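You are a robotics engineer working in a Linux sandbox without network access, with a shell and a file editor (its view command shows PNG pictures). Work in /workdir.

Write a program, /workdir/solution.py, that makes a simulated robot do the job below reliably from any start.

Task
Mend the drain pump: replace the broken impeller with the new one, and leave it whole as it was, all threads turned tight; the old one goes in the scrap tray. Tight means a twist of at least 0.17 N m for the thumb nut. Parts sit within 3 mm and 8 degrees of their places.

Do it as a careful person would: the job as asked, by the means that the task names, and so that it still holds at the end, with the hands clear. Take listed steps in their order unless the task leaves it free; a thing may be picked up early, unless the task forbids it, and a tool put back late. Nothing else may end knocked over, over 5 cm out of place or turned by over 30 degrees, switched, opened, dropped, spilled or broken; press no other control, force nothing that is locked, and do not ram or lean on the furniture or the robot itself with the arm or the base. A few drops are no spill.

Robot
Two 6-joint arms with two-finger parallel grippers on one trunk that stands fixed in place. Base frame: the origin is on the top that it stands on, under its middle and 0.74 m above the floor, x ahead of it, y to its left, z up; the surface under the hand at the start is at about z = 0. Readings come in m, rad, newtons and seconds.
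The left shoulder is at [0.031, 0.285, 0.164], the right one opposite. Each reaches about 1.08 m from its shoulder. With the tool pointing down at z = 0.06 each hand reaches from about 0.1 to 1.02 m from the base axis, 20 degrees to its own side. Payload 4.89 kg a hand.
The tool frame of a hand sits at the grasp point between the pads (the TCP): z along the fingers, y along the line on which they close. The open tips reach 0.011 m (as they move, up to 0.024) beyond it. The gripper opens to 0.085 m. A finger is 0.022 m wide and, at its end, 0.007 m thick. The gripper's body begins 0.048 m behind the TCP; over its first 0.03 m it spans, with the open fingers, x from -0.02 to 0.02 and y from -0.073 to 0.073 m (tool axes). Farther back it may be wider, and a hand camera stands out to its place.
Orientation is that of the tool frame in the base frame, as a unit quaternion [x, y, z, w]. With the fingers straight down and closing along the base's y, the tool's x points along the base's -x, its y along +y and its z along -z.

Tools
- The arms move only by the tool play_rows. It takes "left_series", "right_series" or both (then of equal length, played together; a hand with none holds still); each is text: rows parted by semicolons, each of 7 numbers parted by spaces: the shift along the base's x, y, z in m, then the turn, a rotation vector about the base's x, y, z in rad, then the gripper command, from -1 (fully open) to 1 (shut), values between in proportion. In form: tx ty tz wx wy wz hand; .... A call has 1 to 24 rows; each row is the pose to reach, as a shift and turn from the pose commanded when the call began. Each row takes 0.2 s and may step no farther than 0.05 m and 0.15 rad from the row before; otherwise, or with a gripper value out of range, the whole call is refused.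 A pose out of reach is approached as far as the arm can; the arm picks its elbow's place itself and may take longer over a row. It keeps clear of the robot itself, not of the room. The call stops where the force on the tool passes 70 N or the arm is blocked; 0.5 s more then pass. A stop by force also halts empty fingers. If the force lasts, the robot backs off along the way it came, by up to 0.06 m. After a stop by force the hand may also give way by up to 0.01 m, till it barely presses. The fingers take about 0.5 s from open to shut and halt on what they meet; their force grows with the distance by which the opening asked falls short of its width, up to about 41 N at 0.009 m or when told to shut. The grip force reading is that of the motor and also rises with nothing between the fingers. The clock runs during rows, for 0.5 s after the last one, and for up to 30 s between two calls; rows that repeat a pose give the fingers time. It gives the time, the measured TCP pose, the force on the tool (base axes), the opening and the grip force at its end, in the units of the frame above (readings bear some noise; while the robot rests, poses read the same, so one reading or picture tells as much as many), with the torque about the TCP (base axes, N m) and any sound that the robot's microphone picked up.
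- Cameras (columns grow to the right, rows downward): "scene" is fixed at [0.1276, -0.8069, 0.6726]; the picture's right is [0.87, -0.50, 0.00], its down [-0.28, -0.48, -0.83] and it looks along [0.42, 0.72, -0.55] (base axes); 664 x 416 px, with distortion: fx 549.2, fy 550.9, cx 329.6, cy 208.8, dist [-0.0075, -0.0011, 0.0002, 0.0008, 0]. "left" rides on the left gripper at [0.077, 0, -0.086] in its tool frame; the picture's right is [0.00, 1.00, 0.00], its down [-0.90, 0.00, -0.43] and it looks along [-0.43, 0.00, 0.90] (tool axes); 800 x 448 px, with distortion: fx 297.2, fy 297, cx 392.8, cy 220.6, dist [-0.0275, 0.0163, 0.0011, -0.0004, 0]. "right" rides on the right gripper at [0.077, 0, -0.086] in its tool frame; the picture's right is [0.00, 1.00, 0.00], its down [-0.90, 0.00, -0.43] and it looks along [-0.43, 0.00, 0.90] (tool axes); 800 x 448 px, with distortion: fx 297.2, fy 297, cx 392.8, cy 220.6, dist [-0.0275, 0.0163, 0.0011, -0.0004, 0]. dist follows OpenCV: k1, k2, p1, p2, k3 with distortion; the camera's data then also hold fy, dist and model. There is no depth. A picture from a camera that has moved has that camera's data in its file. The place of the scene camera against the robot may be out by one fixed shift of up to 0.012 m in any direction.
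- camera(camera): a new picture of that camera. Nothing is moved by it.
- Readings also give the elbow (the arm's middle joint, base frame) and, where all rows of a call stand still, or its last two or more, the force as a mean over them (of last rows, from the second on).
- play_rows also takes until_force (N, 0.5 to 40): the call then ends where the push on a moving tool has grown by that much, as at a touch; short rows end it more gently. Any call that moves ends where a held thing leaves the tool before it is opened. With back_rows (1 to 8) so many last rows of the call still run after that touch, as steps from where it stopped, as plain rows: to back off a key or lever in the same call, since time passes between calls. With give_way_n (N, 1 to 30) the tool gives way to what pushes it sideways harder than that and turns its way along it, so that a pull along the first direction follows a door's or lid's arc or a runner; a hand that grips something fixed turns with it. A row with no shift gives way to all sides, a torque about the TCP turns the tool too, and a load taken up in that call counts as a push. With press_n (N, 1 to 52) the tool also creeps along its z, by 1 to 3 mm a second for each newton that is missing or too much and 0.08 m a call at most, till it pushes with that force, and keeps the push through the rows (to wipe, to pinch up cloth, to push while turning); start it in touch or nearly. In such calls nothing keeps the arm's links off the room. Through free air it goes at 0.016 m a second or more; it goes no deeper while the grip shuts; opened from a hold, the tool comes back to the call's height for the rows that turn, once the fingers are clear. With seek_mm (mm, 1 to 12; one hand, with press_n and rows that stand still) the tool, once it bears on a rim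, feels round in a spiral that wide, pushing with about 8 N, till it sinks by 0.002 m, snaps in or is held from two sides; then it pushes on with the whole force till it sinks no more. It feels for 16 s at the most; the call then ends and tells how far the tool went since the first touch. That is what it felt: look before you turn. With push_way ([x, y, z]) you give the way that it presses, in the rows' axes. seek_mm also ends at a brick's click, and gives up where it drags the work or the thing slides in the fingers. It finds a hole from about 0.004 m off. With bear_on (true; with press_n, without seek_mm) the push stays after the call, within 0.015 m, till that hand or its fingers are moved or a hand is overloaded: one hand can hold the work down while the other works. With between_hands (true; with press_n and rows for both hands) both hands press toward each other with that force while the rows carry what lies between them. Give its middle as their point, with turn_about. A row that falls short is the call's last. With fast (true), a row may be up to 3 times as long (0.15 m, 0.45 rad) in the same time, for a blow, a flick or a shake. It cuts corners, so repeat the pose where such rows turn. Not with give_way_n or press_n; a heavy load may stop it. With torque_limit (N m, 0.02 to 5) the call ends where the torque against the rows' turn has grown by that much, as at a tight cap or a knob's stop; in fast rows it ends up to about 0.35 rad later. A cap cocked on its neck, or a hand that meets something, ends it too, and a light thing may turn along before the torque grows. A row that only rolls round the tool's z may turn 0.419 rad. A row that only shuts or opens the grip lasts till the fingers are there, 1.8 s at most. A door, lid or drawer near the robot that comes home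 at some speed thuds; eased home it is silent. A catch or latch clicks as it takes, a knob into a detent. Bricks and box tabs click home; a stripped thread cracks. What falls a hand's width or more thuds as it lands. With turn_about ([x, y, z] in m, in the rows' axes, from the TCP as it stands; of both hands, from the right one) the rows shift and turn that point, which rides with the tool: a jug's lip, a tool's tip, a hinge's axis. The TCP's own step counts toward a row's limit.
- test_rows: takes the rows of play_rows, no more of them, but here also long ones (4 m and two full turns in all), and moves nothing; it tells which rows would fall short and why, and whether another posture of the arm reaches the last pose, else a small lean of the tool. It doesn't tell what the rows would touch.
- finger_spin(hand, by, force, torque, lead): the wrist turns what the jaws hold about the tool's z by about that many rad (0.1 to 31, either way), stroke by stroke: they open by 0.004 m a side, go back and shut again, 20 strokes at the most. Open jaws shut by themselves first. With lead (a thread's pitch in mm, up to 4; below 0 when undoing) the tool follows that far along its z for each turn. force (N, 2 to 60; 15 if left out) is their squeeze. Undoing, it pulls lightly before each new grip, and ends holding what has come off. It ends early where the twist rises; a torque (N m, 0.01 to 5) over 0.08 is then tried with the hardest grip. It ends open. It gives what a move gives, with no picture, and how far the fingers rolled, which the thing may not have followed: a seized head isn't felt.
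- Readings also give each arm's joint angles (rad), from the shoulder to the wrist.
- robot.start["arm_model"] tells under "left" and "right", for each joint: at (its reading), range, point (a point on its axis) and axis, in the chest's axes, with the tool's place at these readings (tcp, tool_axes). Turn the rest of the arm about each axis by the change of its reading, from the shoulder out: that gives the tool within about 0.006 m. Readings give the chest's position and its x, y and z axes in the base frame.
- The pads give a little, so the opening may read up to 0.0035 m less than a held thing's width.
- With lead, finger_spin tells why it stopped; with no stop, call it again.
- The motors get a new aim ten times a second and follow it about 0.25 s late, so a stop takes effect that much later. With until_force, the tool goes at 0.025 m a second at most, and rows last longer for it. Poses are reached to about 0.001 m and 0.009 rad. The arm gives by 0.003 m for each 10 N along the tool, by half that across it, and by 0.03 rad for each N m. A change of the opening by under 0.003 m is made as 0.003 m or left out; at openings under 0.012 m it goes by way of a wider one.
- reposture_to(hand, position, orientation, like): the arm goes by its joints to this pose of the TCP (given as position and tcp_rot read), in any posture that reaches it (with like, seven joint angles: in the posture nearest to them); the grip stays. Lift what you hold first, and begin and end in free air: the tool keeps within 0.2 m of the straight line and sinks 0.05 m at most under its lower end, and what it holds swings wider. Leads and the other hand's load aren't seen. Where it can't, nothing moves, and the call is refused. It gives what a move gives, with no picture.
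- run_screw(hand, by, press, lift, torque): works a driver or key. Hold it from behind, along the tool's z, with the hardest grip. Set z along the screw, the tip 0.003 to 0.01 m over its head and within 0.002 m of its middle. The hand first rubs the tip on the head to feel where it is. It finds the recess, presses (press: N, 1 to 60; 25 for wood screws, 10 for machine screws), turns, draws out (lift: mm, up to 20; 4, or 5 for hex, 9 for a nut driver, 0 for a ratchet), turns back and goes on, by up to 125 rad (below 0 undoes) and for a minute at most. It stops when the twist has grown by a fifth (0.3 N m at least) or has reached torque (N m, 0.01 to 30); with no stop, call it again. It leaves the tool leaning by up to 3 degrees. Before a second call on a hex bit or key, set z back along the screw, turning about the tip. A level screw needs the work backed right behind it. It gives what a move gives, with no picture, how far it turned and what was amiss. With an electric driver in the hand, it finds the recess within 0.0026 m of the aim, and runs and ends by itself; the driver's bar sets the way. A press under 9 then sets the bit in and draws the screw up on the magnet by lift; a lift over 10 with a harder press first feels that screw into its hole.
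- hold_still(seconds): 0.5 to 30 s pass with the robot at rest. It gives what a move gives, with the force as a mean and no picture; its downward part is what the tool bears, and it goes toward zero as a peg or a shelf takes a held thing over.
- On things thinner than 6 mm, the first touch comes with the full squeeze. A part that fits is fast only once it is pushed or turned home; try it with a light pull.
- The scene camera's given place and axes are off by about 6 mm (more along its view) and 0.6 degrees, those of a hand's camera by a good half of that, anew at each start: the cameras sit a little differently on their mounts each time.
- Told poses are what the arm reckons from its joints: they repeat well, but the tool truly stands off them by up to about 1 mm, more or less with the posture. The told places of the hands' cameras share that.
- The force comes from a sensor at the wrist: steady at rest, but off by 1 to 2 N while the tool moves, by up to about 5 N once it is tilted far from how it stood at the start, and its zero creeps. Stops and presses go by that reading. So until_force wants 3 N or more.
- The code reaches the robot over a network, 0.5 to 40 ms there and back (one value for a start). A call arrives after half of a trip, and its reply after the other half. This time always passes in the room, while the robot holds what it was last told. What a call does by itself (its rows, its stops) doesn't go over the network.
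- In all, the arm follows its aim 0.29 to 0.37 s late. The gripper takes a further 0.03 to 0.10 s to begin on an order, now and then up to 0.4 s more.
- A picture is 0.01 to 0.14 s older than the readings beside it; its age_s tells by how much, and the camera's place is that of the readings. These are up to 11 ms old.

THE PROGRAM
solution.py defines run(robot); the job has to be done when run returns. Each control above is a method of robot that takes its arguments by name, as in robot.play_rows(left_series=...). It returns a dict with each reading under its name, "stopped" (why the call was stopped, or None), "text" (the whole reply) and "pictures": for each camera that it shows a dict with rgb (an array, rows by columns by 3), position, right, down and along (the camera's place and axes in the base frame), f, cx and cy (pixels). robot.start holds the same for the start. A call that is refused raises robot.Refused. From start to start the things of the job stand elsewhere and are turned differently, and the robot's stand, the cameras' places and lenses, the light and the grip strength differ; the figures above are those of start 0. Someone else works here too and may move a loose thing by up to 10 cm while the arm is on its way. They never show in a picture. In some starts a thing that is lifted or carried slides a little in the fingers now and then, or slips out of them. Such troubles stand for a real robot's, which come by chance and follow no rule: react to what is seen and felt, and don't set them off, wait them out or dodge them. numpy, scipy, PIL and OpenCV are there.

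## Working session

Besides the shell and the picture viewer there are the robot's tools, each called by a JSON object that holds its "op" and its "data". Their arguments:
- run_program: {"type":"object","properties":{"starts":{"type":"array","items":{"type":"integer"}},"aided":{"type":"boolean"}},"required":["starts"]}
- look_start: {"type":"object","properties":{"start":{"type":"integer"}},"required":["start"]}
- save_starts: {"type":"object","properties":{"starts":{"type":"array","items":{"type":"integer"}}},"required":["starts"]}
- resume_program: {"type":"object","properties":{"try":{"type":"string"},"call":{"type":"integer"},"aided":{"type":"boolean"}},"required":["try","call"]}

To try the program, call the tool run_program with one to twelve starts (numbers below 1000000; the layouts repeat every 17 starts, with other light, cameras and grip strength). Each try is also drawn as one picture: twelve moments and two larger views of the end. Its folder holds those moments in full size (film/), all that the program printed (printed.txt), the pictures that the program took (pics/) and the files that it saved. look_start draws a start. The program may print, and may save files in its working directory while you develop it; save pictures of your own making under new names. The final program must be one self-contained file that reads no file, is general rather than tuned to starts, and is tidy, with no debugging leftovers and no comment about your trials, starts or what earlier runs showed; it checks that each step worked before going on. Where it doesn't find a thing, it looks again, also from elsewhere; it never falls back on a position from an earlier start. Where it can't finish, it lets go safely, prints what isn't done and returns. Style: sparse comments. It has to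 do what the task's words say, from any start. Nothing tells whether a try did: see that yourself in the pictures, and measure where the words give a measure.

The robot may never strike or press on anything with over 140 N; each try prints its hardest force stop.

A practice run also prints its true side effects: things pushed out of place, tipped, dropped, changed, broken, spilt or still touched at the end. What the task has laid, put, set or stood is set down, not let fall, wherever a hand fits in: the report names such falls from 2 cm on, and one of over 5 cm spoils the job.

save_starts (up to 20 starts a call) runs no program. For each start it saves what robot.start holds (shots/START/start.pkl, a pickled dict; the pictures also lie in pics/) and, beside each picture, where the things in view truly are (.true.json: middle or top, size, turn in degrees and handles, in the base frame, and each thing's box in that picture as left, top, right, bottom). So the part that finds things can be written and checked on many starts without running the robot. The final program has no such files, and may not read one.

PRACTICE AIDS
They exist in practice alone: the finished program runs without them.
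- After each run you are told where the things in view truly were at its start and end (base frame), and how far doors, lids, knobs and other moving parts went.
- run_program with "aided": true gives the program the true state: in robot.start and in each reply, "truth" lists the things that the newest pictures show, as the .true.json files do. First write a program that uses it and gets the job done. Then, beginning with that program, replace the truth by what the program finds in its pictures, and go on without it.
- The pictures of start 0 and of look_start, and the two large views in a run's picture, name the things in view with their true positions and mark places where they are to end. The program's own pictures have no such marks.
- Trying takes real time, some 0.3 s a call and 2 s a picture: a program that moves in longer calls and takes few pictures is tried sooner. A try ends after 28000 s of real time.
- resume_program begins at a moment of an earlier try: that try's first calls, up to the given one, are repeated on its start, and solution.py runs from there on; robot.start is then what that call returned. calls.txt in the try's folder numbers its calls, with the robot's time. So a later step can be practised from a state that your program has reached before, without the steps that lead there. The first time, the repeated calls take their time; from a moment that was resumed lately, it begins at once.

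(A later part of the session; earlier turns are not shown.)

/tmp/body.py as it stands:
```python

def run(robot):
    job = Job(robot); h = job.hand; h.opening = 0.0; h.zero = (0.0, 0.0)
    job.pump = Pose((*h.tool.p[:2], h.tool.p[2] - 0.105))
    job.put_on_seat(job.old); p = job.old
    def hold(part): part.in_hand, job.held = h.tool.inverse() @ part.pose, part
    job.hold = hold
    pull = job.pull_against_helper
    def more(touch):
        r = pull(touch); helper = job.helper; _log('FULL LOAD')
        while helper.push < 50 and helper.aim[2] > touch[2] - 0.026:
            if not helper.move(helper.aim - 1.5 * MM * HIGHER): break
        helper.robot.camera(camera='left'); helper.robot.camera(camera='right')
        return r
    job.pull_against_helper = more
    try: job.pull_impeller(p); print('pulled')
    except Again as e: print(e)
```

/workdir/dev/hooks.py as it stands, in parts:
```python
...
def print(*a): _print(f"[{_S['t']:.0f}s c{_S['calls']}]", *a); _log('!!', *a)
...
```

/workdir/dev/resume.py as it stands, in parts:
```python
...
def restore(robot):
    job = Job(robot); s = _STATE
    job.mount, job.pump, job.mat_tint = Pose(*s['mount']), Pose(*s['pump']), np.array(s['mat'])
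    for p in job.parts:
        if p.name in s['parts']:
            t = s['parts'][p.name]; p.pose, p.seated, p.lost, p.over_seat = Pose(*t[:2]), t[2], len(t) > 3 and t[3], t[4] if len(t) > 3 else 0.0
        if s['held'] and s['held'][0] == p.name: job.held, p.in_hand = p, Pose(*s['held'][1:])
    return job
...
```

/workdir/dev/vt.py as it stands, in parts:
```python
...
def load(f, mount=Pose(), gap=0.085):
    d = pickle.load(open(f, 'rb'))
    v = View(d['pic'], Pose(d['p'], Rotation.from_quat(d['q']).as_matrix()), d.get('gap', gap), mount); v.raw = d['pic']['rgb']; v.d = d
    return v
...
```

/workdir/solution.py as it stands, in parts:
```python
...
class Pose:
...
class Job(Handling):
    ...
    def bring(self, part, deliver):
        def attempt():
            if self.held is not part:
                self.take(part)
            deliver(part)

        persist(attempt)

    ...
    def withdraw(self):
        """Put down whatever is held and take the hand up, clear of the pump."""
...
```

```bash
cd /workdir && cat src/h_*.py; cat build.sh; cat dev/resume.py; cat dev/inj.sh
```

```text
# ---------------------------------------------------------------- the job

class Job(Handling):
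    def take(self, part):
        if part is self.old and part.seated:
            self.clear_helpers_way()
        self.grasp(part)
        if part is self.old and part.seated:
            self.pull_impeller(part)
        elif part in self.nuts and part.seated:
            self.unscrew(part)
        else:
            self.hold(part)
            if not self.lift(part):
                part.misses.append((part.pose.p, self.hand.aim))
                self.let_go()
                raise Again(f"the {part.name} would not lift")

    def bring(self, part, deliver):
        def attempt():
            if self.held is not part:
                self.take(part)
            deliver(part)

        persist(attempt)

    def fit_part(self, part):
        self.insert(part)
        self.leave_seated(part)

    # ------------------------------------------------------------ the impellers

    def helper_aims(self):
        """The left hand's way in from the side, to where its fingertips bear on the motor's rim."""
        turn = np.array([0, -1.0, self.pump.yaw - PI / 2])
        axes = tool_pose(np.r_[0, 0, 0, turn]).R
        touch = self.pump((0, 0.0195, 0.0675)) - axes @ (0.011, 0, finger_reach(HELPER_OPENING))
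        way = (self.pump((0, 0.2, 0.18)), touch - 0.06 * axes[:, 2] + 0.015 * UP, touch + 0.012 * UP, touch)
        return [plumb(self.pump((0, 0.34, 0.26)), turn[2]), *(np.r_[position, turn] for position in way)]

    def clear_helpers_way(self):
        for _ in range(4):
            self.look_down_on(self.pump((-0.02, 0.06, 0)), 0)
            view = self.look()
            self.old.pose = max((Pose(self.old.pose.p, turn_z(yaw)) for yaw in np.arange(0, PI / 2, 0.05)),
                                key=lambda pose: support([view], IMPELLER, pose))
            if not self.measure_pump([view]):
                self.find_pump()
                continue
            self.note_moves(view)
            tool = tool_pose(self.helper_aims()[-1])
            in_the_way = [p for p in self.standing(self.tray) if not p.seated
                          and distances_from_hand(tool, HELPER_OPENING, p.pose(p.cloud)).min() < 4 * MM]
            if not in_the_way:
                return
            self.bring(in_the_way[0], self.lay_aside)
        raise Stuck("there is no room to hold the motor down")

    def pull_against_helper(self, touch):
        """Pull in steps, while the left hand bears on the motor hard enough to keep it from tipping."""
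        hand, helper = self.hand, self.helper
        start = hand.tool.p[2]
        helper.tare()
        if helper.feel(touch - 0.01 * HIGHER, step=3 * MM) or abs(helper.aim[2] - touch[2]) > 6 * MM:
            return False
        while hand.tool.p[2] < start + 8 * MM:
            wanted = np.clip(5 - 1.4 * hand.push, 15, 50)
            while (missing := wanted - helper.push) > 0 and helper.aim[2] > touch[2] - 0.026:
                if not helper.move(helper.aim - np.clip(0.3 * missing, 1, 3) * MM * HIGHER):
                    return False
            if missing > 0.35 * wanted or not hand.move(hand.aim + 2 * MM * HIGHER):
                return False
        return hand.move(np.r_[hand.aim[:2], start + 0.025, hand.aim[3:]], step=4 * MM)

    def pull_impeller(self, part):
        helper = self.helper
        *way, touch = self.helper_aims()
        way_back, start = [helper.aim], self.hand.aim
        self.hold(part)
        for aim, step in zip(way, (0.04, 0.04, 0.03, 0.01)):
            if not helper.move(aim, opening=HELPER_OPENING, step=step):
                break
            way_back.append(aim)
        pulled = len(way_back) > len(way) and self.pull_against_helper(touch)
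        if not pulled and self.grips(part):
            self.hand.move(start, step=4 * MM)
        for aim in way_back[::-1]:
            if not any(helper.move(aim) for _ in range(3)):
                raise Stuck("the left hand cannot withdraw")
        self.check_grip()
        if not pulled:
            self.let_go()
            raise Again("the broken impeller did not come off")
        part.seated = False

    def fit_impeller(self, part):
        hand = self.hand
        self.insert(part, SNAP)
        for force in (48, 52, 52):
            hand.press(force, rows=12)
            hand.press(1)
            start = hand.aim
            if self.is_fast(part):
                hand.move(start)
                self.leave_seated(part)
                return
            self.check_grip()
            hand.feel(start - 2 * MM * HIGHER)
        self.park(part)
        raise Again("the new impeller did not snap onto the shaft")

    # ------------------------------------------------------------ the thumb nuts

    def screw(self, nut, angle):
        """Turn the gripped nut, stroke by stroke; above zero drives it down."""
        hand, way = self.hand, -np.sign(angle)
        left = abs(angle)
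        while left > 1e-3:
            room = STROKE - way * (hand.aim[5] - hand.middle_yaw)
            if room < min(left, 0.5):
                hand.regrip(hand.middle_yaw - way * STROKE, nut.pinch.opening)
                room = 2 * STROKE
            turn = min(left, room)
            rise = way * turn / (2 * PI) * PITCH
            if not self.grips(nut) or not hand.play(hand.rolling(way * turn, rise, 0.0)):
                hand.set_opening(nut.pinch.opening)
                raise Again(f"the {nut.name} could not be turned")
            nut.over_seat, left = nut.over_seat + rise, left - turn

    def unscrew(self, nut):
        self.screw(nut, -2 * PI * (max(THREAD - nut.over_seat, 0) / PITCH + 0.6))
        for _ in range(4):
            self.put_on_seat(nut, THREAD)
            self.hand.regrip(0.0, nut.pinch.opening)
            self.hold(nut)
            start = self.hand.aim
            if self.lift(nut):
                return
            self.held = None
            self.hand.set_opening(nut.pinch.opening)
            self.hand.move(start - 1.5 * MM * HIGHER)
            self.hand.set_opening(0)
            self.screw(nut, -2 * PI * 1.6)
        self.hand.set_opening(nut.pinch.opening)
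        raise Stuck(f"the {nut.name} does not come off")

    def grasp_on_stud(self, nut):
        """Grip the nut with the wrist wound back for a full stroke."""
        self.grasp(nut)
        if not nut.seated:
            self.hand.set_opening(nut.pinch.opening)
            raise Again(f"the {nut.name} is not on its stud")
        self.hand.regrip(self.hand.middle_yaw + STROKE, nut.pinch.opening)

    def fit_nut(self, nut):
        """Screw the nut on until it is just short of the plate; tightened alone it would cock the plate."""
        hand = self.hand
        self.insert(nut, THREAD)
        self.leave_seated(nut, THREAD)
        for _ in range(3):
            self.put_on_seat(nut, THREAD)
            self.grasp_on_stud(nut)
            hand.move(hand.aim - 0.5 * MM * HIGHER)
            self.screw(nut, 2 * STROKE)
            start = hand.aim
            if self.is_fast(nut):
                hand.move(start)
                self.screw(nut, 2 * PI * (nut.over_seat - 0.3 * MM) / PITCH)
                hand.set_opening(nut.pinch.opening)
                return
            if self.grips(nut):
                hand.feel(start)
            hand.set_opening(nut.pinch.opening)
        self.put_on_seat(nut, THREAD)
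        raise Again(f"the {nut.name} did not take the thread")

    def tighten(self, nut, torque):
        """Turn in small steps until the twist is reached. Gives the angle that this took."""
        hand = self.hand
        self.put_on_seat(nut)
        self.grasp_on_stud(nut)
        step, turned = 0.1, 0.0
        while turned < 16:
            self.screw(nut, step)
            turned += step
            if hand.twist >= torque:
                hand.set_opening(nut.pinch.opening)
                self.put_on_seat(nut)
                return turned
            step = np.clip((torque - hand.twist) / 0.6, 0.07, 0.2)
        hand.set_opening(nut.pinch.opening)
        raise Again(f"the {nut.name} did not get tight")

    def tighten_both(self):
        self.tighten(self.nuts[1], 0.35 * TIGHT)
        for k in range(8):
            if self.tighten(self.nuts[k % 2], TIGHT * (0.65 if k == 0 else 1)) < 0.6 and k > 1:
                return
        raise Stuck("the nuts do not stay tight")

    # ------------------------------------------------------------ from start to end

    def survey(self):
        for hand in (self.helper, self.hand):
            hand.move(np.r_[hand.aim[:2], max(hand.aim[2], 0.39), hand.aim[3:]])
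        self.helper.move(plumb((0.4, 0.5, 0.35), 0))
        for part in self.cover:
            part.seated = True
        view = self.calibrate()
        for part in (self.tray, self.new):
            if not self.spot(view, part, self.pump((-0.03, 0, 0)), (0.17, 0.42)):
                self.search(part)

    def open_pump(self):
        self.bring(self.plate, self.lay_aside)
        self.bring(self.housing, self.lay_aside)
        self.put_on_seat(self.old)

    def inspect(self):
        views = []
        for yaw in (PI / 2, 0):
            self.look_down_on(self.pump.p, self.pump.yaw + yaw)
            views.append(self.look())
        if not self.measure_pump(views) or not all(self.sits(views, part) for part in self.cover):
            raise Again("the pump does not look whole")

    def steps(self):
        return [("find the pump, the tray and the new impeller", lambda: persist(self.survey, 3)),
                ("take off the thumb nuts", lambda: [self.bring(nut, self.lay_aside) for nut in self.nuts]),
                ("take off the plate and the housing", self.open_pump),
                ("put the broken impeller in the tray", lambda: self.bring(self.old, self.scrap)),
                ("press on the new impeller", lambda: self.bring(self.new, self.fit_impeller)),
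                ("put back the housing", lambda: self.bring(self.housing, self.fit_part)),
                ("put back the plate", lambda: self.bring(self.plate, self.fit_part)),
                ("screw on the thumb nuts", lambda: [self.bring(nut, self.fit_nut) for nut in self.nuts]),
                ("tighten the thumb nuts", lambda: persist(self.tighten_both, 3)),
                ("check the whole pump", lambda: persist(self.inspect, 2))]

    def withdraw(self):
        """Put down whatever is held and take the hand up, clear of the pump."""
        hand = self.hand
        try:
            if self.held:
                self.park(self.held)
        except (Stuck, Again):
            if self.held:
                for position in ((*hand.aim[:2], 0.22), self.pump((-0.11, 0, 0.21))):
                    hand.move(np.r_[position, hand.aim[3:]])
                hand.feel(hand.aim * (1 - HIGHER), step=4 * MM)
                self.let_go()
        if hand.opening == 0:
            hand.set_opening(hand.gap + 0.01)
        hand.move(np.r_[hand.aim[:2], 0.32, hand.aim[3:]])


def run(robot):
    job = Job(robot)
    steps = job.steps()
    try:
        while steps:
            steps[0][1]()
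            steps.pop(0)
        print("The pump is mended.")
    except (Stuck, Again, robot.Refused) as trouble:
        print(f"Stopped: {trouble}. Not done: {'; '.join(name for name, _ in steps)}.")
    job.withdraw()
#!/bin/bash
cd /workdir; cat src/*.py > solution.py
[ "$1" = final ] || cat dev/hooks.py >> solution.py
python -c "import ast;compile(open('solution.py').read(),'s','exec');exec(open('solution.py').read())" && wc -l solution.py
# resume.py RUN VIEW body.py : solution.py that restores the job's state from a saved view and runs body(job)
import sys, pickle, subprocess, numpy as np
run, view, body = sys.argv[1:4]
subprocess.run(['/workdir/build.sh'], stdout=subprocess.DEVNULL)
d = pickle.load(open(f'/workdir/runs/{run}/v{int(view):03d}.pkl', 'rb'))
L = lambda t: [x.tolist() if isinstance(x, np.ndarray) else x if isinstance(x, str) else float(x) if isinstance(x, float) else bool(x) for x in t]
state = dict(mount=L(d['mount']), pump=L(d['pump']), held=d['held'] and L(d['held']), parts={k: L(v) for k, v in d['parts'].items()}, mat=d['mat'].tolist())
open('/workdir/solution.py', 'a').write(f'''

_STATE = {state!r}
def restore(robot):
    job = Job(robot); s = _STATE
    job.mount, job.pump, job.mat_tint = Pose(*s['mount']), Pose(*s['pump']), np.array(s['mat'])
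    for p in job.parts:
        if p.name in s['parts']:
            t = s['parts'][p.name]; p.pose, p.seated, p.lost, p.over_seat = Pose(*t[:2]), t[2], len(t) > 3 and t[3], t[4] if len(t) > 3 else 0.0
        if s['held'] and s['held'][0] == p.name: job.held, p.in_hand = p, Pose(*s['held'][1:])
    return job
def finish(job, first):
    steps = job.steps()[first:]
    try:
        while steps:
            steps[0][1](); steps.pop(0)
        print("The pump is mended.")
    except (Stuck, Again) as trouble:
        print(f"Stopped: {{trouble}}. Not done: {{len(steps)}}")
    job.withdraw()
''' + open(body).read())
#!/bin/bash
# inj.sh SEED P_DROP MAX_DROPS P_MOVE "WHICH list" "(lo,hi)"
cd /workdir; ./build.sh; echo "SEED, P_DROP, MAX_DROPS, P_MOVE, WHICH, WAY = $1, $2, $3, $4, $5, $6" >> solution.py; cat dev/inject.py >> solution.py
python -c "exec(open('solution.py').read())"
```

```bash
cd /workdir && python - <<'E'
from PIL import Image, ImageDraw
import json
names=['109','117','120','122','124','128','135','148','194','205','208','214','225','228','234','244']
W,H=533,299
im=Image.new('RGB',(W*3,H*6))
for i,n in enumerate(names):
    p=Image.open(f'runs/046_start163/pics/{n}_right.png').convert('RGB').resize((W,H))
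    d=ImageDraw.Draw(p); d.text((5,5),n,fill=(255,255,0))
    im.paste(p,((i%3)*W,(i//3)*H))
    j=json.load(open(f'runs/046_start163/pics/{n}_right.json'))
    print(n,{k:j[k] for k in ('position','along') if k in j})
im.save('/tmp/m163.png')
E
cat runs/046_start163/calls.txt | sed -n 95,120p; cat dev/hooks.py; cat dev/inject2.py
```

```text
109 {'position': [0.3164, -0.0138, 0.2287], 'along': [0.4316, 0.0021, -0.9021]}
117 {'position': [0.3113, 0.1133, 0.3149], 'along': [-0.0015, -0.4309, -0.9024]}
120 {'position': [0.1744, -0.0238, 0.3152], 'along': [0.4324, 0.0043, -0.9017]}
122 {'position': [0.3112, -0.1604, 0.3148], 'along': [-0.001, 0.4331, -0.9013]}
124 {'position': [0.4022, -0.1256, 0.3147], 'along': [-0.2866, 0.3246, -0.9014]}
128 {'position': [0.3229, -0.0998, 0.2946], 'along': [0.1364, 0.413, -0.9004]}
135 {'position': [0.3464, 0.1116, 0.3145], 'along': [0.0092, -0.4334, -0.9012]}
148 {'position': [0.2444, -0.0062, 0.1401], 'along': [0.5945, -0.1391, -0.7919]}
194 {'position': [0.3478, 0.1115, 0.3162], 'along': [-0.0017, -0.4317, -0.9021]}
205 {'position': [0.2734, -0.0494, 0.2963], 'along': [0.4095, 0.1365, -0.902]}
208 {'position': [0.2446, -0.0044, 0.1415], 'along': [0.5926, -0.1519, -0.791]}
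214 {'position': [0.3463, 0.111, 0.3161], 'along': [0.0052, -0.4318, -0.9019]}
225 {'position': [0.2727, -0.0486, 0.295], 'along': [0.4136, 0.13, -0.9011]}
228 {'position': [0.2446, -0.0029, 0.1407], 'along': [0.5877, -0.1613, -0.7928]}
234 {'position': [0.3463, 0.1111, 0.3155], 'along': [0.0005, -0.4291, -0.9032]}
244 {'position': [0.322, -0.0981, 0.2956], 'along': [0.1419, 0.4031, -0.9041]}
95 232.8 s camera
96 234.8 s play_rows
97 234.9 s camera
98 262.5 s play_rows
99 263.6 s play_rows
100 263.6 s camera
101 266.4 s play_rows
102 269.9 s play_rows
103 271.4 s play_rows
104 276.2 s play_rows
105 277.5 s play_rows
106 277.6 s camera
107 280.8 s play_rows
108 280.9 s camera
109 284.2 s play_rows
110 284.2 s camera
111 286.3 s play_rows
112 286.3 s camera
113 315.5 s play_rows
114 316.5 s play_rows
115 316.6 s camera
116 318.3 s play_rows
117 324.9 s play_rows
118 324.9 s camera
119 326.0 s play_rows
120 327.7 s play_rows


# ======== development hooks
import pickle, functools, traceback
def _f(a, k=1000, n=1): return '[' + ' '.join(f'{v * k:.{n}f}' for v in np.ravel(a)) + ']'
def _p(p): return 'None' if p is None else f'{_f(p.p)} yaw {np.degrees(p.yaw):.1f} tilt {np.degrees(p.tilt):.1f}'
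_S = dict(n=0, calls=0, t=0, depth=0)
_print = print
def _log(*a):
    with open('log.txt', 'a') as f: _print(f"[{_S['t']:.0f}s c{_S['calls']}]" + ' ' * _S['depth'], *a, file=f)
def print(*a): _print(f"[{_S['t']:.0f}s c{_S['calls']}]", *a); _log('!!', *a)
_play = Hand.play
def play(self, steps, **o):
    r = _play(self, steps, **o); _S['calls'] += 1; _S['t'] = self.reply['time_s']
    std = ('time_s', 'left_', 'right_', 'chest', 'text', 'pictures', 'truth', 'stopped', 'right joints', 'left joints')
    extra = {k: v for k, v in self.reply.items() if not k.startswith(std)}
    m = self.measured()
    _log(f"~{self.side[0]} n={len(steps)} {o or ''} to {_f(steps[-1][0][:3])} {_f(steps[-1][0][3:], 57.3)} err {_f((m - steps[-1][0])[:3])} {_f((m - steps[-1][0])[3:], 57.3)} F{_f(self.read('ft_force'), 1)} Mz {self.read('moment')[2]} gap {self.gap * 1000:.1f}", '' if r else 'NOT ' + str(self.reply['stopped'])[:110], extra or '')
    return r
Hand.play = play
def look(self):
    r = self.robot.camera(camera='right'); pic = r['pictures']['right']; _S['n'] += 1; _S['calls'] += 1
    v = View(pic, self.hand.tool, self.hand.gap, self.mount)
    d = dict(pic={k: x for k, x in pic.items() if k != 'rgb'}, p=self.hand.read('position'), q=self.hand.read('tcp_rot'), gap=self.hand.gap, truth=r.get('truth'), mount=(self.mount.p, self.mount.R),
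             pump=self.pump and (self.pump.p, self.pump.R), held=self.held and (self.held.name, self.held.in_hand.p, self.held.in_hand.R), parts={p.name: (p.pose.p, p.pose.R, p.seated, p.lost, p.over_seat) for p in self.parts if p.pose is not None}, mat=self.mat_tint,
             helper=(self.helper.tool.p, self.helper.tool.R, self.helper.gap))
    pickle.dump(d, open(f"v{_S['n']:03d}.pkl", 'wb')); cv2.imwrite(f"v{_S['n']:03d}.png", pic['rgb'][..., ::-1])
    T = [f"{t['name']} {_f(t['centre'], n=0)} {t.get('yaw')}/{t.get('tilt')}" for t in r.get('truth') or [] if 'centre' in t and t['name'] not in ('pump leaflet', 'teal t-shirt')]
    if self.held:
        for t in r.get('truth') or []:
            if t['name'].split()[-1] == self.held.name.split()[-1] and 'centre' in t and np.linalg.norm(np.array(t['centre']) - v.tool.p) < 0.07:
                _log('HELD', t['name'], _f(v.tool.inverse()(t['centre'])), 'tilt', t['tilt'], 'yaw', t['yaw'])
    for t in r.get('truth') or []:
        if 'centre' in t and t['name'] in ('new impeller', 'scrap tray', 'pump motor', 'clamp plate', 'pump housing'):
            was = _S.setdefault('was', {}).get(t['name']); h = self.held and t['name'].split()[-1] == self.held.name.split()[-1]
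            if was and not h and not was[1] and np.linalg.norm(np.array(t['centre']) - was[0]) > 0.006: _log('MOVED', t['name'], was[0], '->', t['centre'], t['yaw'], t['tilt'])
            _S['was'][t['name']] = (t['centre'], h)
    _log(f"LOOK v{_S['n']:03d}", *(['| T:', '; '.join(T)] if T else []))
    return v
Bench.look = look
_support = support
def support(*a, **k):
    r = _support(*a, **k); _S.setdefault('sup', []).append(round(float(r), 2)); return r
def _trace(cls, name, quiet=False):
    f = getattr(cls, name)
    def g(self, *a, **k):
        part = next((x for x in a if isinstance(x, Part)), self.held if name == 'follow_slide' else None)
        if not quiet: _log('>', name, part.name if part else '')
        _S['depth'] += 1; _S['sup'] = []
        try: r = f(self, *a, **k)
        finally: _S['depth'] -= 1
        if quiet:
            s = f"= {name} {part.name if part else ''} -> {r if isinstance(r, (bool, np.bool_, float)) else ''} sup {_S['sup'] if len(_S['sup']) < 12 else sorted(_S['sup'])[::-1][:8]} "
            if name == 'plan_grip': s += f'{_f(r[:3])} {_f(r[3:], 57.3)} in part {_f(part.pose.inverse()(r[:3]))} w {part.pinch.width}'
            elif name in ('measure_pump', 'fit_mount'): s += _p(self.pump) + ' ' + ' '.join(f"{p.name[:7]}{_f((self.pump.inverse() @ p.pose).p - p.seat.p)}{np.degrees(p.pose.yaw):.1f}" for p in self.standing() if p.seated and name != 'fit_mount')
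            elif name in ('hold', 'follow_slide'): s += f"in hand {_f(part.in_hand.p)} {_f(Rotation.from_matrix(part.in_hand.R @ DOWN).as_rotvec(), 57.3)}"
            elif name == 'hunt': s += f'merit {r[0]:.2f} ' + _p(r[1])
            elif part: s += _p(part.pose) + (' SEATED' if part.seated else '')
            _log(s)
        return r
    setattr(cls, name, g)
for _n in ('grasp', 'park', 'scrap', 'insert', 'unscrew', 'fit_nut', 'tighten', 'pull_impeller', 'search', 'calibrate', 'set_down', 'lift', 'fit_impeller', 'inspect', 'find_pump', 'carry', 'pull_against_helper'):
    _trace(Job, _n)
for _n in ('spot', 'measure_pump', 'sits', 'hold', 'follow_slide', 'hunt', 'plan_grip', 'fit_mount'):
    _trace(Job, _n, True)

# ======== injected slips just above the pump (development only)
_J = dict(job=None, done=set(), rng=None, plan={})
_init = Job.__init__
def __init__(self, robot):
    _init(self, robot); _J['job'] = self
    r = np.random.default_rng([SEED, int(robot.start['pictures']['right']['rgb'].sum()) % 100000])
    for p in self.parts[:6]:
        for way in (1, -1):
            if r.random() < (P_PLATE if p is self.plate else P_OTHER) and p is not self.old:
                _J['plan'][p.name, way] = r.uniform(0.15, 0.9) * p.lead_in + (THREAD if p in self.nuts else 0) * 0.6
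Job.__init__ = __init__
_play2 = Hand.play
def play(self, steps, **o):
    job = _J['job']; part = job and job.held
    if part and self.side == 'right' and 'press_n' not in o:
        seat = (job.pump @ part.seat).p; last = (tool_pose(self.aim) @ part.in_hand).p - seat
        for k, (aim, opening) in enumerate(steps):
            now = (tool_pose(aim) @ part.in_hand).p - seat; way = 1 if now[2] > last[2] else -1; h = _J['plan'].get((part.name, way))
            if h is not None and np.hypot(*now[:2]) < 0.01 and min(now[2], last[2]) <= h < max(now[2], last[2]):
                del _J['plan'][part.name, way]
                print('INJECT slip', part.name, way, _f(now))
                _play2(self, steps[:k + 1], **o)
                _play2(self, [(self.aim, part.pinch.width + 0.008)] * 3)
                _play2(self, [(self.aim, 0.0)] * 2)
                return False
            last = now
    return _play2(self, steps, **o)
Hand.play = play
```

View /tmp/m163.png

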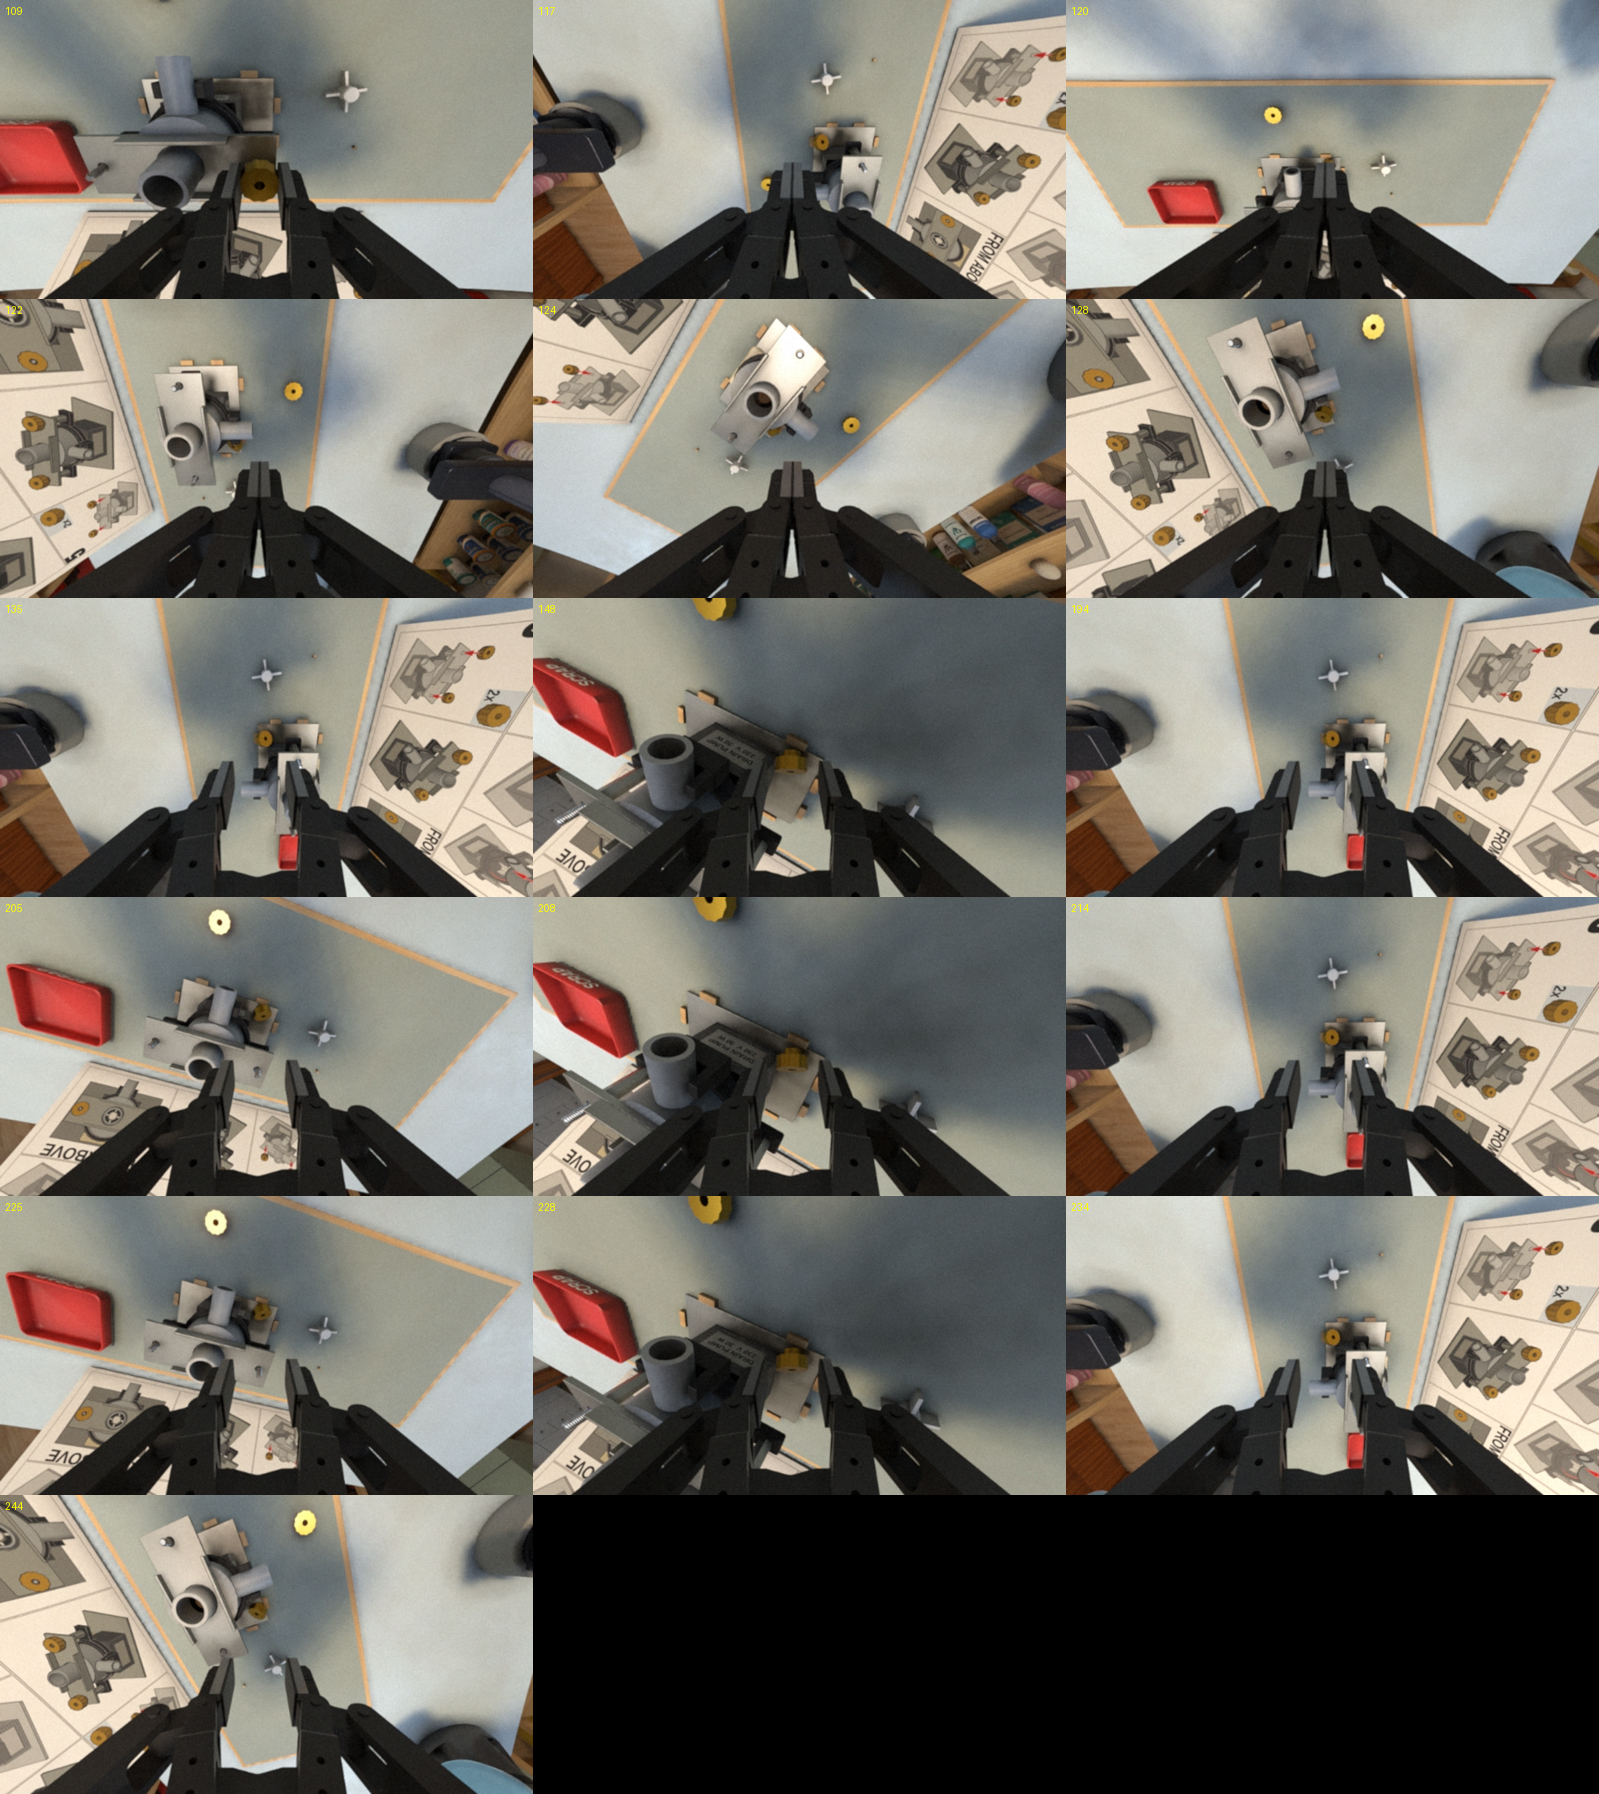

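```bash
cd /workdir && ./build.sh && cat src/b_*.py
```

```text
1617 solution.py


# ---------------------------------------------------------------- solid models (sizes in mm)

def line_samples(a, b, step):
    length = np.linalg.norm(b - a)
    n = max(1, int(length / step))
    share = (np.arange(n)[:, None] + 0.5) / n
    return a + share * (b - a), np.tile((b - a) / length, (n, 1))


def slab(start, way, low, high):
    way = np.where(np.abs(way) < 1e-12, 1e-12, way)
    a, b = (low - start) / way, (high - start) / way
    return np.minimum(a, b), np.maximum(a, b)


class Box:
    def __init__(self, x, y, z, drawn=True):
        self.low, self.high = np.sort(np.array([x, y, z], float).T, axis=0) * MM
        self.drawn = drawn

    def edges(self, eye, step):
        for axis in range(3):
            j, k = (axis + 1) % 3, (axis + 2) % 3
            for u in (self.low[j], self.high[j]):
                for v in (self.low[k], self.high[k]):
                    a, b = self.low.copy(), self.high.copy()
                    a[j], a[k] = b[j], b[k] = u, v
                    yield line_samples(a, b, step)

    def span(self, start, way):
        enter, leave = slab(start, way, self.low, self.high)
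        return enter.max(axis=1), leave.min(axis=1)


class Ring:
    """A circle on a face, such as the mouth of a hole."""

    def __init__(self, radius, level, at=(0, 0), axis=2, drawn=True):
        self.radius, self.levels, self.drawn = radius * MM, [level * MM], drawn
        self.frame = np.roll(np.eye(3), -(axis + 1), axis=0)
        self.at = np.array(at) * MM

    def edges(self, eye, step):
        n = max(14, int(2 * PI * self.radius / step))
        angle = 2 * PI * np.arange(n) / n
        c, s = np.cos(angle), np.sin(angle)
        for level in self.levels:
            points = np.c_[self.at + self.radius * np.c_[c, s], np.full(n, level)]
            yield points @ self.frame, np.c_[-s, c, np.zeros(n)] @ self.frame

    def span(self, start, way):
        return np.ones(len(start)), np.zeros(len(start))


class Cylinder(Ring):
    def __init__(self, radius, levels, at=(0, 0), axis=2, drawn=True):
        super().__init__(radius, 0, at, axis, drawn)
        self.levels = [level * MM for level in levels]

    def edges(self, eye, step):
        yield from super().edges(eye, step)
        offset = (self.frame @ eye)[:2] - self.at
        distance = np.linalg.norm(offset)
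        if distance > 1.5 * self.radius:
            for side in (-1, 1):
                angle = np.arctan2(offset[1], offset[0]) + side * np.arccos(self.radius / distance)
                spot = self.at + self.radius * np.array([np.cos(angle), np.sin(angle)])
                yield line_samples(*(np.r_[spot, level] @ self.frame for level in self.levels), step)

    def span(self, start, way):
        start, way = start @ self.frame.T, way @ self.frame.T
        offset = start[:, :2] - self.at
        a = np.maximum((way[:, :2] ** 2).sum(axis=1), 1e-12)
        b = (offset * way[:, :2]).sum(axis=1)
        root = np.sqrt(np.maximum(b * b - a * ((offset ** 2).sum(axis=1) - self.radius ** 2), 0))
        enter, leave = slab(start[:, 2], way[:, 2], *self.levels)
        return np.maximum(enter, (-b - root) / a), np.minimum(leave, (-b + root) / a)


class Model:
    def __init__(self, *solids):
        self.solids = solids
        eye = np.array([1.0, 0.0, 0.0])
        self.cloud = np.concatenate([points for solid in solids for points, _ in solid.edges(eye, 6 * MM)])

    def hides(self, points, eye):
        way = unit(eye - points)
        reach = np.linalg.norm(eye - points, axis=1)
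        hidden = np.zeros(len(points), bool)
        for solid in self.solids:
            enter, leave = solid.span(points, way)
            hidden |= np.minimum(leave, reach) - np.maximum(enter, 0) > 0.5 * MM
        return hidden

    def contains(self, point):
        return self.hides(point[None], point + MM * UP)[0]

    def all_edges(self, eye, step):
        for solid in self.solids:
            if solid.drawn:
                yield from solid.edges(eye, step)

    def edges(self, eye, step):
        points, tangents = (np.concatenate(column) for column in zip(*self.all_edges(eye, step)))
        seen = ~self.hides(points, eye)
        return points[seen], tangents[seen]


class Group(Model):
    """Several models, each at its pose, as one."""

    def __init__(self, *members):
        self.members = members
        self.cloud = np.concatenate([pose(model.cloud) for model, pose in members])

    def hides(self, points, eye):
        backs = [(model, pose.inverse()) for model, pose in self.members]
        return np.any([model.hides(back(points), back(eye)) for model, back in backs], axis=0)

    def all_edges(self, eye, step):
        for model, pose in self.members:
            for points, tangents in model.all_edges(pose.inverse()(eye), step):
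                yield pose(points), tangents @ pose.R.T


SIDES = (-1, 1)
STUD_Y = 56
SHAFT_TOP = 79
NUT = Model(Cylinder(7, (0, 6)), Cylinder(12.4, (6, 16)), Ring(3.3, 16), Ring(3.3, 0))
PLATE = Model(Box((-23.9, 23.9), (-68, 68), (0, 4)), Ring(17.5, 4), Ring(17.5, 0),
              *(Box((21.6 * s, 23.9 * s), (-36, 36), (4, 12.8)) for s in SIDES),
              *(Ring(3.5, z, (0, STUD_Y * s)) for s in SIDES for z in (0, 4)))
HOUSING = Model(Cylinder(36, (0, 34)), Cylinder(16, (34, 65)), Ring(11.8, 66.3), Ring(30.8, 0),
                Cylinder(11.2, (-72, -34), (0, 18.2), axis=0))
IMPELLER = Model(Cylinder(7.5, (0, 25.7)), Box((-21, 21), (-1.5, 1.5), (1, 13.7)),
                 Box((-1.5, 1.5), (-21, 21), (1, 13.7)))
TRAY = Model(Box((-55, 55), (-45, 45), (24.9, 25)), Box((-52, 52), (-42, 42), (24.9, 25)),
             Box((-55, 55), (-45, 45), (0, 1), drawn=False))
MOTOR = Model(Box((-49.9, 49.9), (-70, 70), (0, 3)), Box((-30, 30), (-30, 30), (3, 52), drawn=False),
              Box((30, 48), (-25, 25), (8, 46), drawn=False), Box((-56, -42), (-18, 18), (54, 78), drawn=False),
              Cylinder(41.7, (52, 62), drawn=False), Ring(41.8, 67.5), Ring(30.8, 62), Ring(36, 62),
              Box((-10, 10), (-68, 68), (54.3, 60.3)), Ring(3, SHAFT_TOP, drawn=False),
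              *(Cylinder(5.7, (60, 92.5), (0, STUD_Y * s), drawn=False) for s in SIDES),
              *(Cylinder(2.5, (92.5, 113.5), (0, STUD_Y * s)) for s in SIDES),
              *(Box(s * np.array(x), t * np.array(y), (0, 8), drawn=False) for s, t in product(SIDES, SIDES)
                for x, y in (((12.5, 30), (71, 78)), ((50, 57.5), (36, 54)))))


def finger_reach(gap):
    """How far the fingertips stand beyond the tool point at this opening."""
    return np.sqrt(0.0575 ** 2 - (gap / 2 - 0.0055) ** 2) - 0.033


def gripper_boxes(gap):
    inner, tip = gap / 2 / MM - 0.4, finger_reach(gap) / MM + 1
    boxes = [Box((-26, 26), (-45, 45), (-76, -46)), Box((-40, 40), (-45, 45), (-140, -76))]
    for s in SIDES:
        boxes += [Box((-12, 12), (inner * s, (inner + 9) * s), (-60, tip)),
                  Box((-15, 15), ((inner + 2) * s, (inner + 17) * s), (-60, tip - 16)),
                  Box((-20, 20), (min(inner, 14) * s, 76 * s), (-80, tip - 46))]
    return boxes


@lru_cache(maxsize=64)
def hand_model(gap):
    return Model(*gripper_boxes(gap), Box((40, 100), (-25, 25), (-120, -66)))


def distances_from_hand(tool, gap, points):
    """How far each point stays from the hand and its camera as they come in along the tool's z."""
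    local, distances = tool.inverse()(points), []
    for box in hand_model(gap).solids:
        outside = np.maximum(np.maximum(box.low - local, local - box.high), 0)
        outside[:, 2] = np.maximum(local[:, 2] - box.high[2], 0)
        distances.append(np.linalg.norm(outside, axis=1))
    return np.min(distances, axis=0)
```

{"op": "run_program", "data": {"starts": [163], "aided": true}}

```text
start 163: the program ran to its end; ended at 816 s after 439 calls; force stops 0; side effects: none; picture: runs/047_start163/film.png
truly, at the start (base frame, m): pump housing middle [0.376, -0.07, 0.104], turned -90.0 degrees; clamp plate middle [0.394, -0.07, 0.111], turned -90.0 degrees; new impeller middle [0.357, 0.075, 0.022], turned -80.0 degrees; thumb nut middle [0.394, -0.014, 0.117], turned -90.0 degrees; thumb nut middle [0.394, -0.126, 0.117], turned -90.0 degrees; scrap tray top [0.434, -0.29, 0.013], turned -90.0 degrees; pump leaflet middle [0.632, -0.07, 0.133], turned -90.0 degrees; scrap tray middle [0.434, -0.29, 0.022], turned -90.0 degrees; pump motor middle [0.391, -0.07, 0.066], turned -90.0 degrees; pump board middle [0.364, -0.07, 0.009], turned -90.0 degrees
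truly, at the end (base frame, m): pump housing middle [0.375, -0.068, 0.104], turned -90.0 degrees; clamp plate middle [0.393, -0.068, 0.111], turned -90.0 degrees; new impeller middle [0.394, -0.069, 0.086], turned -180.0 degrees; thumb nut middle [0.394, -0.013, 0.117], turned 72.0 degrees; thumb nut middle [0.393, -0.125, 0.117], turned 85.0 degrees; broken impeller middle [0.431, -0.288, 0.026], turned 180.0 degrees; scrap tray top [0.434, -0.29, 0.013], turned -90.0 degrees; pump motor middle [0.391, -0.069, 0.066], turned -90.0 degrees; pump board middle [0.364, -0.07, 0.009], turned -90.0 degrees; pump leaflet middle [0.632, -0.07, 0.133], turned -90.0 degrees; scrap tray middle [0.434, -0.29, 0.022], turned -90.0 degrees
[814s c438] The pump is mended.
```

```bash
cd /workdir && sed -n 78,100p runs/046_start163/calls.txt; grep -n "LOOK\|> " runs/047_start163/log.txt | sed -n 1,40p | cut -c1-150; ls dev; cat dev/ed.py
```

```text
78 197.8 s play_rows
79 202.7 s play_rows
80 206.0 s play_rows
81 210.9 s play_rows
82 212.8 s play_rows
83 215.2 s play_rows
84 215.2 s camera
85 217.3 s play_rows
86 218.5 s play_rows
87 220.0 s play_rows
88 221.1 s play_rows
89 222.6 s play_rows
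90 226.1 s play_rows
91 226.1 s camera
92 229.4 s play_rows
93 229.4 s camera
94 232.7 s play_rows
95 232.8 s camera
96 234.8 s play_rows
97 234.9 s camera
98 262.5 s play_rows
99 263.6 s play_rows
100 263.6 s camera
4:[6s c3] > calibrate 
5:[6s c3]  > find_pump 
8:[11s c6]   LOOK v001 | T: pump housing [376 -70 104] -90.0/0; clamp plate [394 -70 111] -90.0/0; new impeller [357 75 22] -80.0/0; thumb nut [394 -1
10:[16s c8]  LOOK v002 | T: pump housing [376 -70 104] -90.0/0; clamp plate [394 -70 111] -90.0/0; new impeller [357 75 22] -80.0/0; thumb nut [394 -1
12:[19s c10]  LOOK v003 | T: pump housing [376 -70 104] -90.0/0; clamp plate [394 -70 111] -90.0/0; new impeller [357 75 22] -80.0/0; thumb nut [394 -
14:[22s c12]  LOOK v004 | T: pump housing [376 -70 104] -90.0/0; clamp plate [394 -70 111] -90.0/0; new impeller [357 75 22] -80.0/0; thumb nut [394 -
16:[23s c14]  LOOK v005 | T: pump housing [376 -70 104] -90.0/0; clamp plate [394 -70 111] -90.0/0; new impeller [357 75 22] -80.0/0; thumb nut [394 -
18:[27s c16]  LOOK v006 | T: pump housing [376 -70 104] -90.0/0; clamp plate [394 -70 111] -90.0/0; new impeller [357 75 22] -80.0/0; thumb nut [394 -
20:[30s c18]  LOOK v007 | T: pump housing [376 -70 104] -90.0/0; clamp plate [394 -70 111] -90.0/0; new impeller [357 75 22] -80.0/0; thumb nut [394 -
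21:[30s c18]  = fit_mount  -> True sup [0.71, 0.71, 0.69, 0.69, 0.69, 0.68, 0.68, 0.68] [393.9 -69.3 9.1] yaw 0.0 tilt 0.0 
22:[30s c18] = spot scrap tray -> True sup [0.51, 0.46] [433.5 -289.7 9.1] yaw 90.1 tilt 0.0
23:[30s c18] = spot new impeller -> True sup [0.61, 0.23, 0.22, 0.18] [356.2 75.8 9.1] yaw 11.2 tilt 0.0
24:[30s c18] > grasp right thumb nut
25:[30s c18]  = plan_grip right thumb nut ->  sup [] [393.9 -125.3 136.6] [0.0 0.0 0.0] in part [0.0 0.0 27.5] w 0.024800000000000003
29:[43s c22]  LOOK v008 | T: pump housing [376 -70 104] -90.0/0; clamp plate [394 -70 111] -90.0/0; new impeller [357 75 22] -80.0/0; thumb nut [394 -
30:[43s c22]  = measure_pump  -> True sup [0.64] [393.6 -69.2 9.1] yaw 0.2 tilt 0.0 housing[-0.1 -0.0 0.1]0.0 clamp p[-0.2 -0.1 0.5]0.2 right t[0.0 -0
31:[43s c22]  = plan_grip right thumb nut ->  sup [] [393.8 -125.2 136.2] [0.0 0.0 0.2] in part [0.0 0.0 27.5] w 0.024800000000000003
34:[47s c25]  LOOK v009 | T: pump housing [376 -70 104] -90.0/0; clamp plate [394 -70 111] -90.0/0; new impeller [357 75 22] -80.0/0; thumb nut [394 -
35:[47s c25]  = measure_pump  -> True sup [0.64] [393.6 -69.2 9.1] yaw -0.1 tilt 0.0 housing[0.2 -0.0 0.2]-0.1 clamp p[0.2 0.0 0.4]-0.1 right t[0.0 -0
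39:[51s c28] > unscrew right thumb nut
58:[121s c47]   LOOK v010 | T: pump housing [375 -69 104] -90.0/0; clamp plate [393 -69 112] -90.0/0; new impeller [357 75 22] -81.0/0; thumb nut [394
59:[121s c47]  = hold right thumb nut ->  sup [] in hand [0.1 0.6 28.4] [0.0 0.3 0.5]
60:[121s c47]  > lift right thumb nut
62:[123s c48] > park right thumb nut
63:[123s c48]  > carry 
67:[127s c51]  LOOK v011 | T: pump housing [375 -69 104] -90.0/0; clamp plate [393 -69 112] -90.0/0; new impeller [357 75 22] -81.0/0; thumb nut [394 
68:[127s c51]  = follow_slide right thumb nut ->  sup [0.77, 0.78, 0.78, 0.75, 0.35, 0.34, 0.75, 0.67, 0.6] in hand [0.1 0.6 28.4] [0.0 0.3 0.5]
69:[127s c51]  > set_down right thumb nut
75:[135s c56] > grasp left thumb nut
76:[135s c56]  = plan_grip left thumb nut ->  sup [] [393.7 -13.2 137.2] [0.0 0.0 -0.1] in part [0.0 0.0 27.5] w 0.024800000000000003
79:[138s c59]  LOOK v012 | T: pump housing [375 -69 104] -90.0/0; clamp plate [393 -69 112] -90.0/0; new impeller [357 75 22] -81.0/0; thumb nut [394 
80:[138s c59]  = measure_pump  -> True sup [0.62] [393.4 -69.3 9.1] yaw -0.0 tilt 0.0 housing[-0.3 -0.1 -0.0]-0.2 clamp p[-0.3 0.1 -0.0]-0.3 left th[0
81:[138s c59]  = plan_grip left thumb nut ->  sup [] [393.4 -13.3 136.3] [0.0 0.0 -0.0] in part [0.0 0.0 27.5] w 0.024800000000000003
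83:[142s c61]  LOOK v013 | T: pump housing [375 -69 104] -90.0/0; clamp plate [393 -69 112] -90.0/0; new impeller [357 75 22] -81.0/0; thumb nut [394 
84:[142s c61]  = measure_pump  -> True sup [0.61] [393.8 -69.2 9.1] yaw -0.2 tilt 0.0 housing[-0.4 0.0 0.0]-0.0 clamp p[-0.3 0.1 0.4]-0.1 left th[-0.0
88:[146s c64] > unscrew left thumb nut
107:[215s c83]   LOOK v014 | T: pump housing [375 -69 104] -90.0/0; clamp plate [393 -69 112] -90.0/0; new impeller [357 75 22] -80.0/0; thumb nut [39
108:[215s c83]  = hold left thumb nut ->  sup [] in hand [-0.0 0.1 27.6] [0.1 0.1 -0.1]
109:[215s c83]  > lift left thumb nut
111:[217s c84] > park left thumb nut
audit.py
cal.py
e1.py
e10.py
e11.py
e12.py
e13.py
e2.py
e3.py
e4.py
e5.py
e6.py
e7.py
e8.py
e9.py
ed.py
final3.py
final4.py
hi.sh
hooks.py
hunts.py
inj.sh
inject.py
inject2.py
lib.py
mont.py
mount0.npy
mounts.pkl
moves.py
resume.py
rv.py
show.sh
slides.py
sum.sh
t1.py
t2.py
t3.py
t4.py
t5.py
t6.py
touch.py
tray.py
vt.py
def sub(path, old, new):
    path = '/workdir/' + path
    s = open(path).read(); assert s.count(old) == 1, (path, old, s.count(old)); open(path, 'w').write(s.replace(old, new))
def cut(path, start, end, new):
    path = '/workdir/' + path
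    s = open(path).read(); a = s.index(start); b = s.index(end, a) if end else len(s); open(path, 'w').write(s[:a] + new + s[b:])
A, B, C, D, E, F, G, H = 'src/a_head.py src/b_shapes.py src/c_vision.py src/d_hand.py src/e_parts.py src/f_bench.py src/g_handling.py src/h_job.py'.split()
K = 'dev/hooks.py'
```

```bash
cd /workdir && cat > /tmp/body163.py <<'E'
def run(robot):
    job = restore(robot)
    nut = job.nuts[1]
    nut.pose, nut.lost, nut.seated = Pose((0.38, -0.02, 0.11)), True, False
    job.held = None
    job.hand.opening = 0.0
    try:
        job.bring(nut, job.lay_aside)
        print("nut parked")
    except Stuck as e:
        print("stuck", e)
    job.withdraw()
E
python dev/resume.py 047_start163 14 /tmp/body163.py; tail -22 solution.py
```

```text
    return job
def finish(job, first):
    steps = job.steps()[first:]
    try:
        while steps:
            steps[0][1](); steps.pop(0)
        print("The pump is mended.")
    except (Stuck, Again) as trouble:
        print(f"Stopped: {trouble}. Not done: {len(steps)}")
    job.withdraw()
def run(robot):
    job = restore(robot)
    nut = job.nuts[1]
    nut.pose, nut.lost, nut.seated = Pose((0.38, -0.02, 0.11)), True, False
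    job.held = None
    job.hand.opening = 0.0
    try:
        job.bring(nut, job.lay_aside)
        print("nut parked")
    except Stuck as e:
        print("stuck", e)
    job.withdraw()
```

{"op": "resume_program", "data": {"try": "046_start163", "call": 89, "aided": true}}

```text
start 163: the program ran to its end; ended at 741 s after 146 calls; force stops 0; side effects: none; picture: runs/048_start163/film.png
truly, at the start (base frame, m): pump housing middle [0.376, -0.07, 0.104], turned -90.0 degrees; clamp plate middle [0.394, -0.07, 0.111], turned -90.0 degrees; new impeller middle [0.357, 0.075, 0.022], turned -80.0 degrees; thumb nut middle [0.394, -0.014, 0.117], turned -90.0 degrees; thumb nut middle [0.394, -0.126, 0.117], turned -90.0 degrees; scrap tray top [0.434, -0.29, 0.013], turned -90.0 degrees; pump leaflet middle [0.632, -0.07, 0.133], turned -90.0 degrees; scrap tray middle [0.434, -0.29, 0.022], turned -90.0 degrees; pump motor middle [0.391, -0.07, 0.066], turned -90.0 degrees; pump board middle [0.364, -0.07, 0.009], turned -90.0 degrees
truly, at the end (base frame, m): pump housing middle [0.377, -0.07, 0.104], turned -89.0 degrees; clamp plate middle [0.396, -0.069, 0.119], turned -89.0 degrees; new impeller middle [0.357, 0.075, 0.022], turned -80.0 degrees; thumb nut middle [0.352, -0.023, 0.023], turned -172.0 degrees; thumb nut middle [0.264, -0.105, 0.017], turned 173.0 degrees; scrap tray top [0.434, -0.29, 0.013], turned -90.0 degrees; pump motor middle [0.391, -0.07, 0.066], turned -90.0 degrees; pump board middle [0.364, -0.07, 0.009], turned -90.0 degrees; pump leaflet middle [0.632, -0.07, 0.133], turned -90.0 degrees; scrap tray middle [0.434, -0.29, 0.022], turned -90.0 degrees
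[739s c145] stuck the left thumb nut could not be gripped
```

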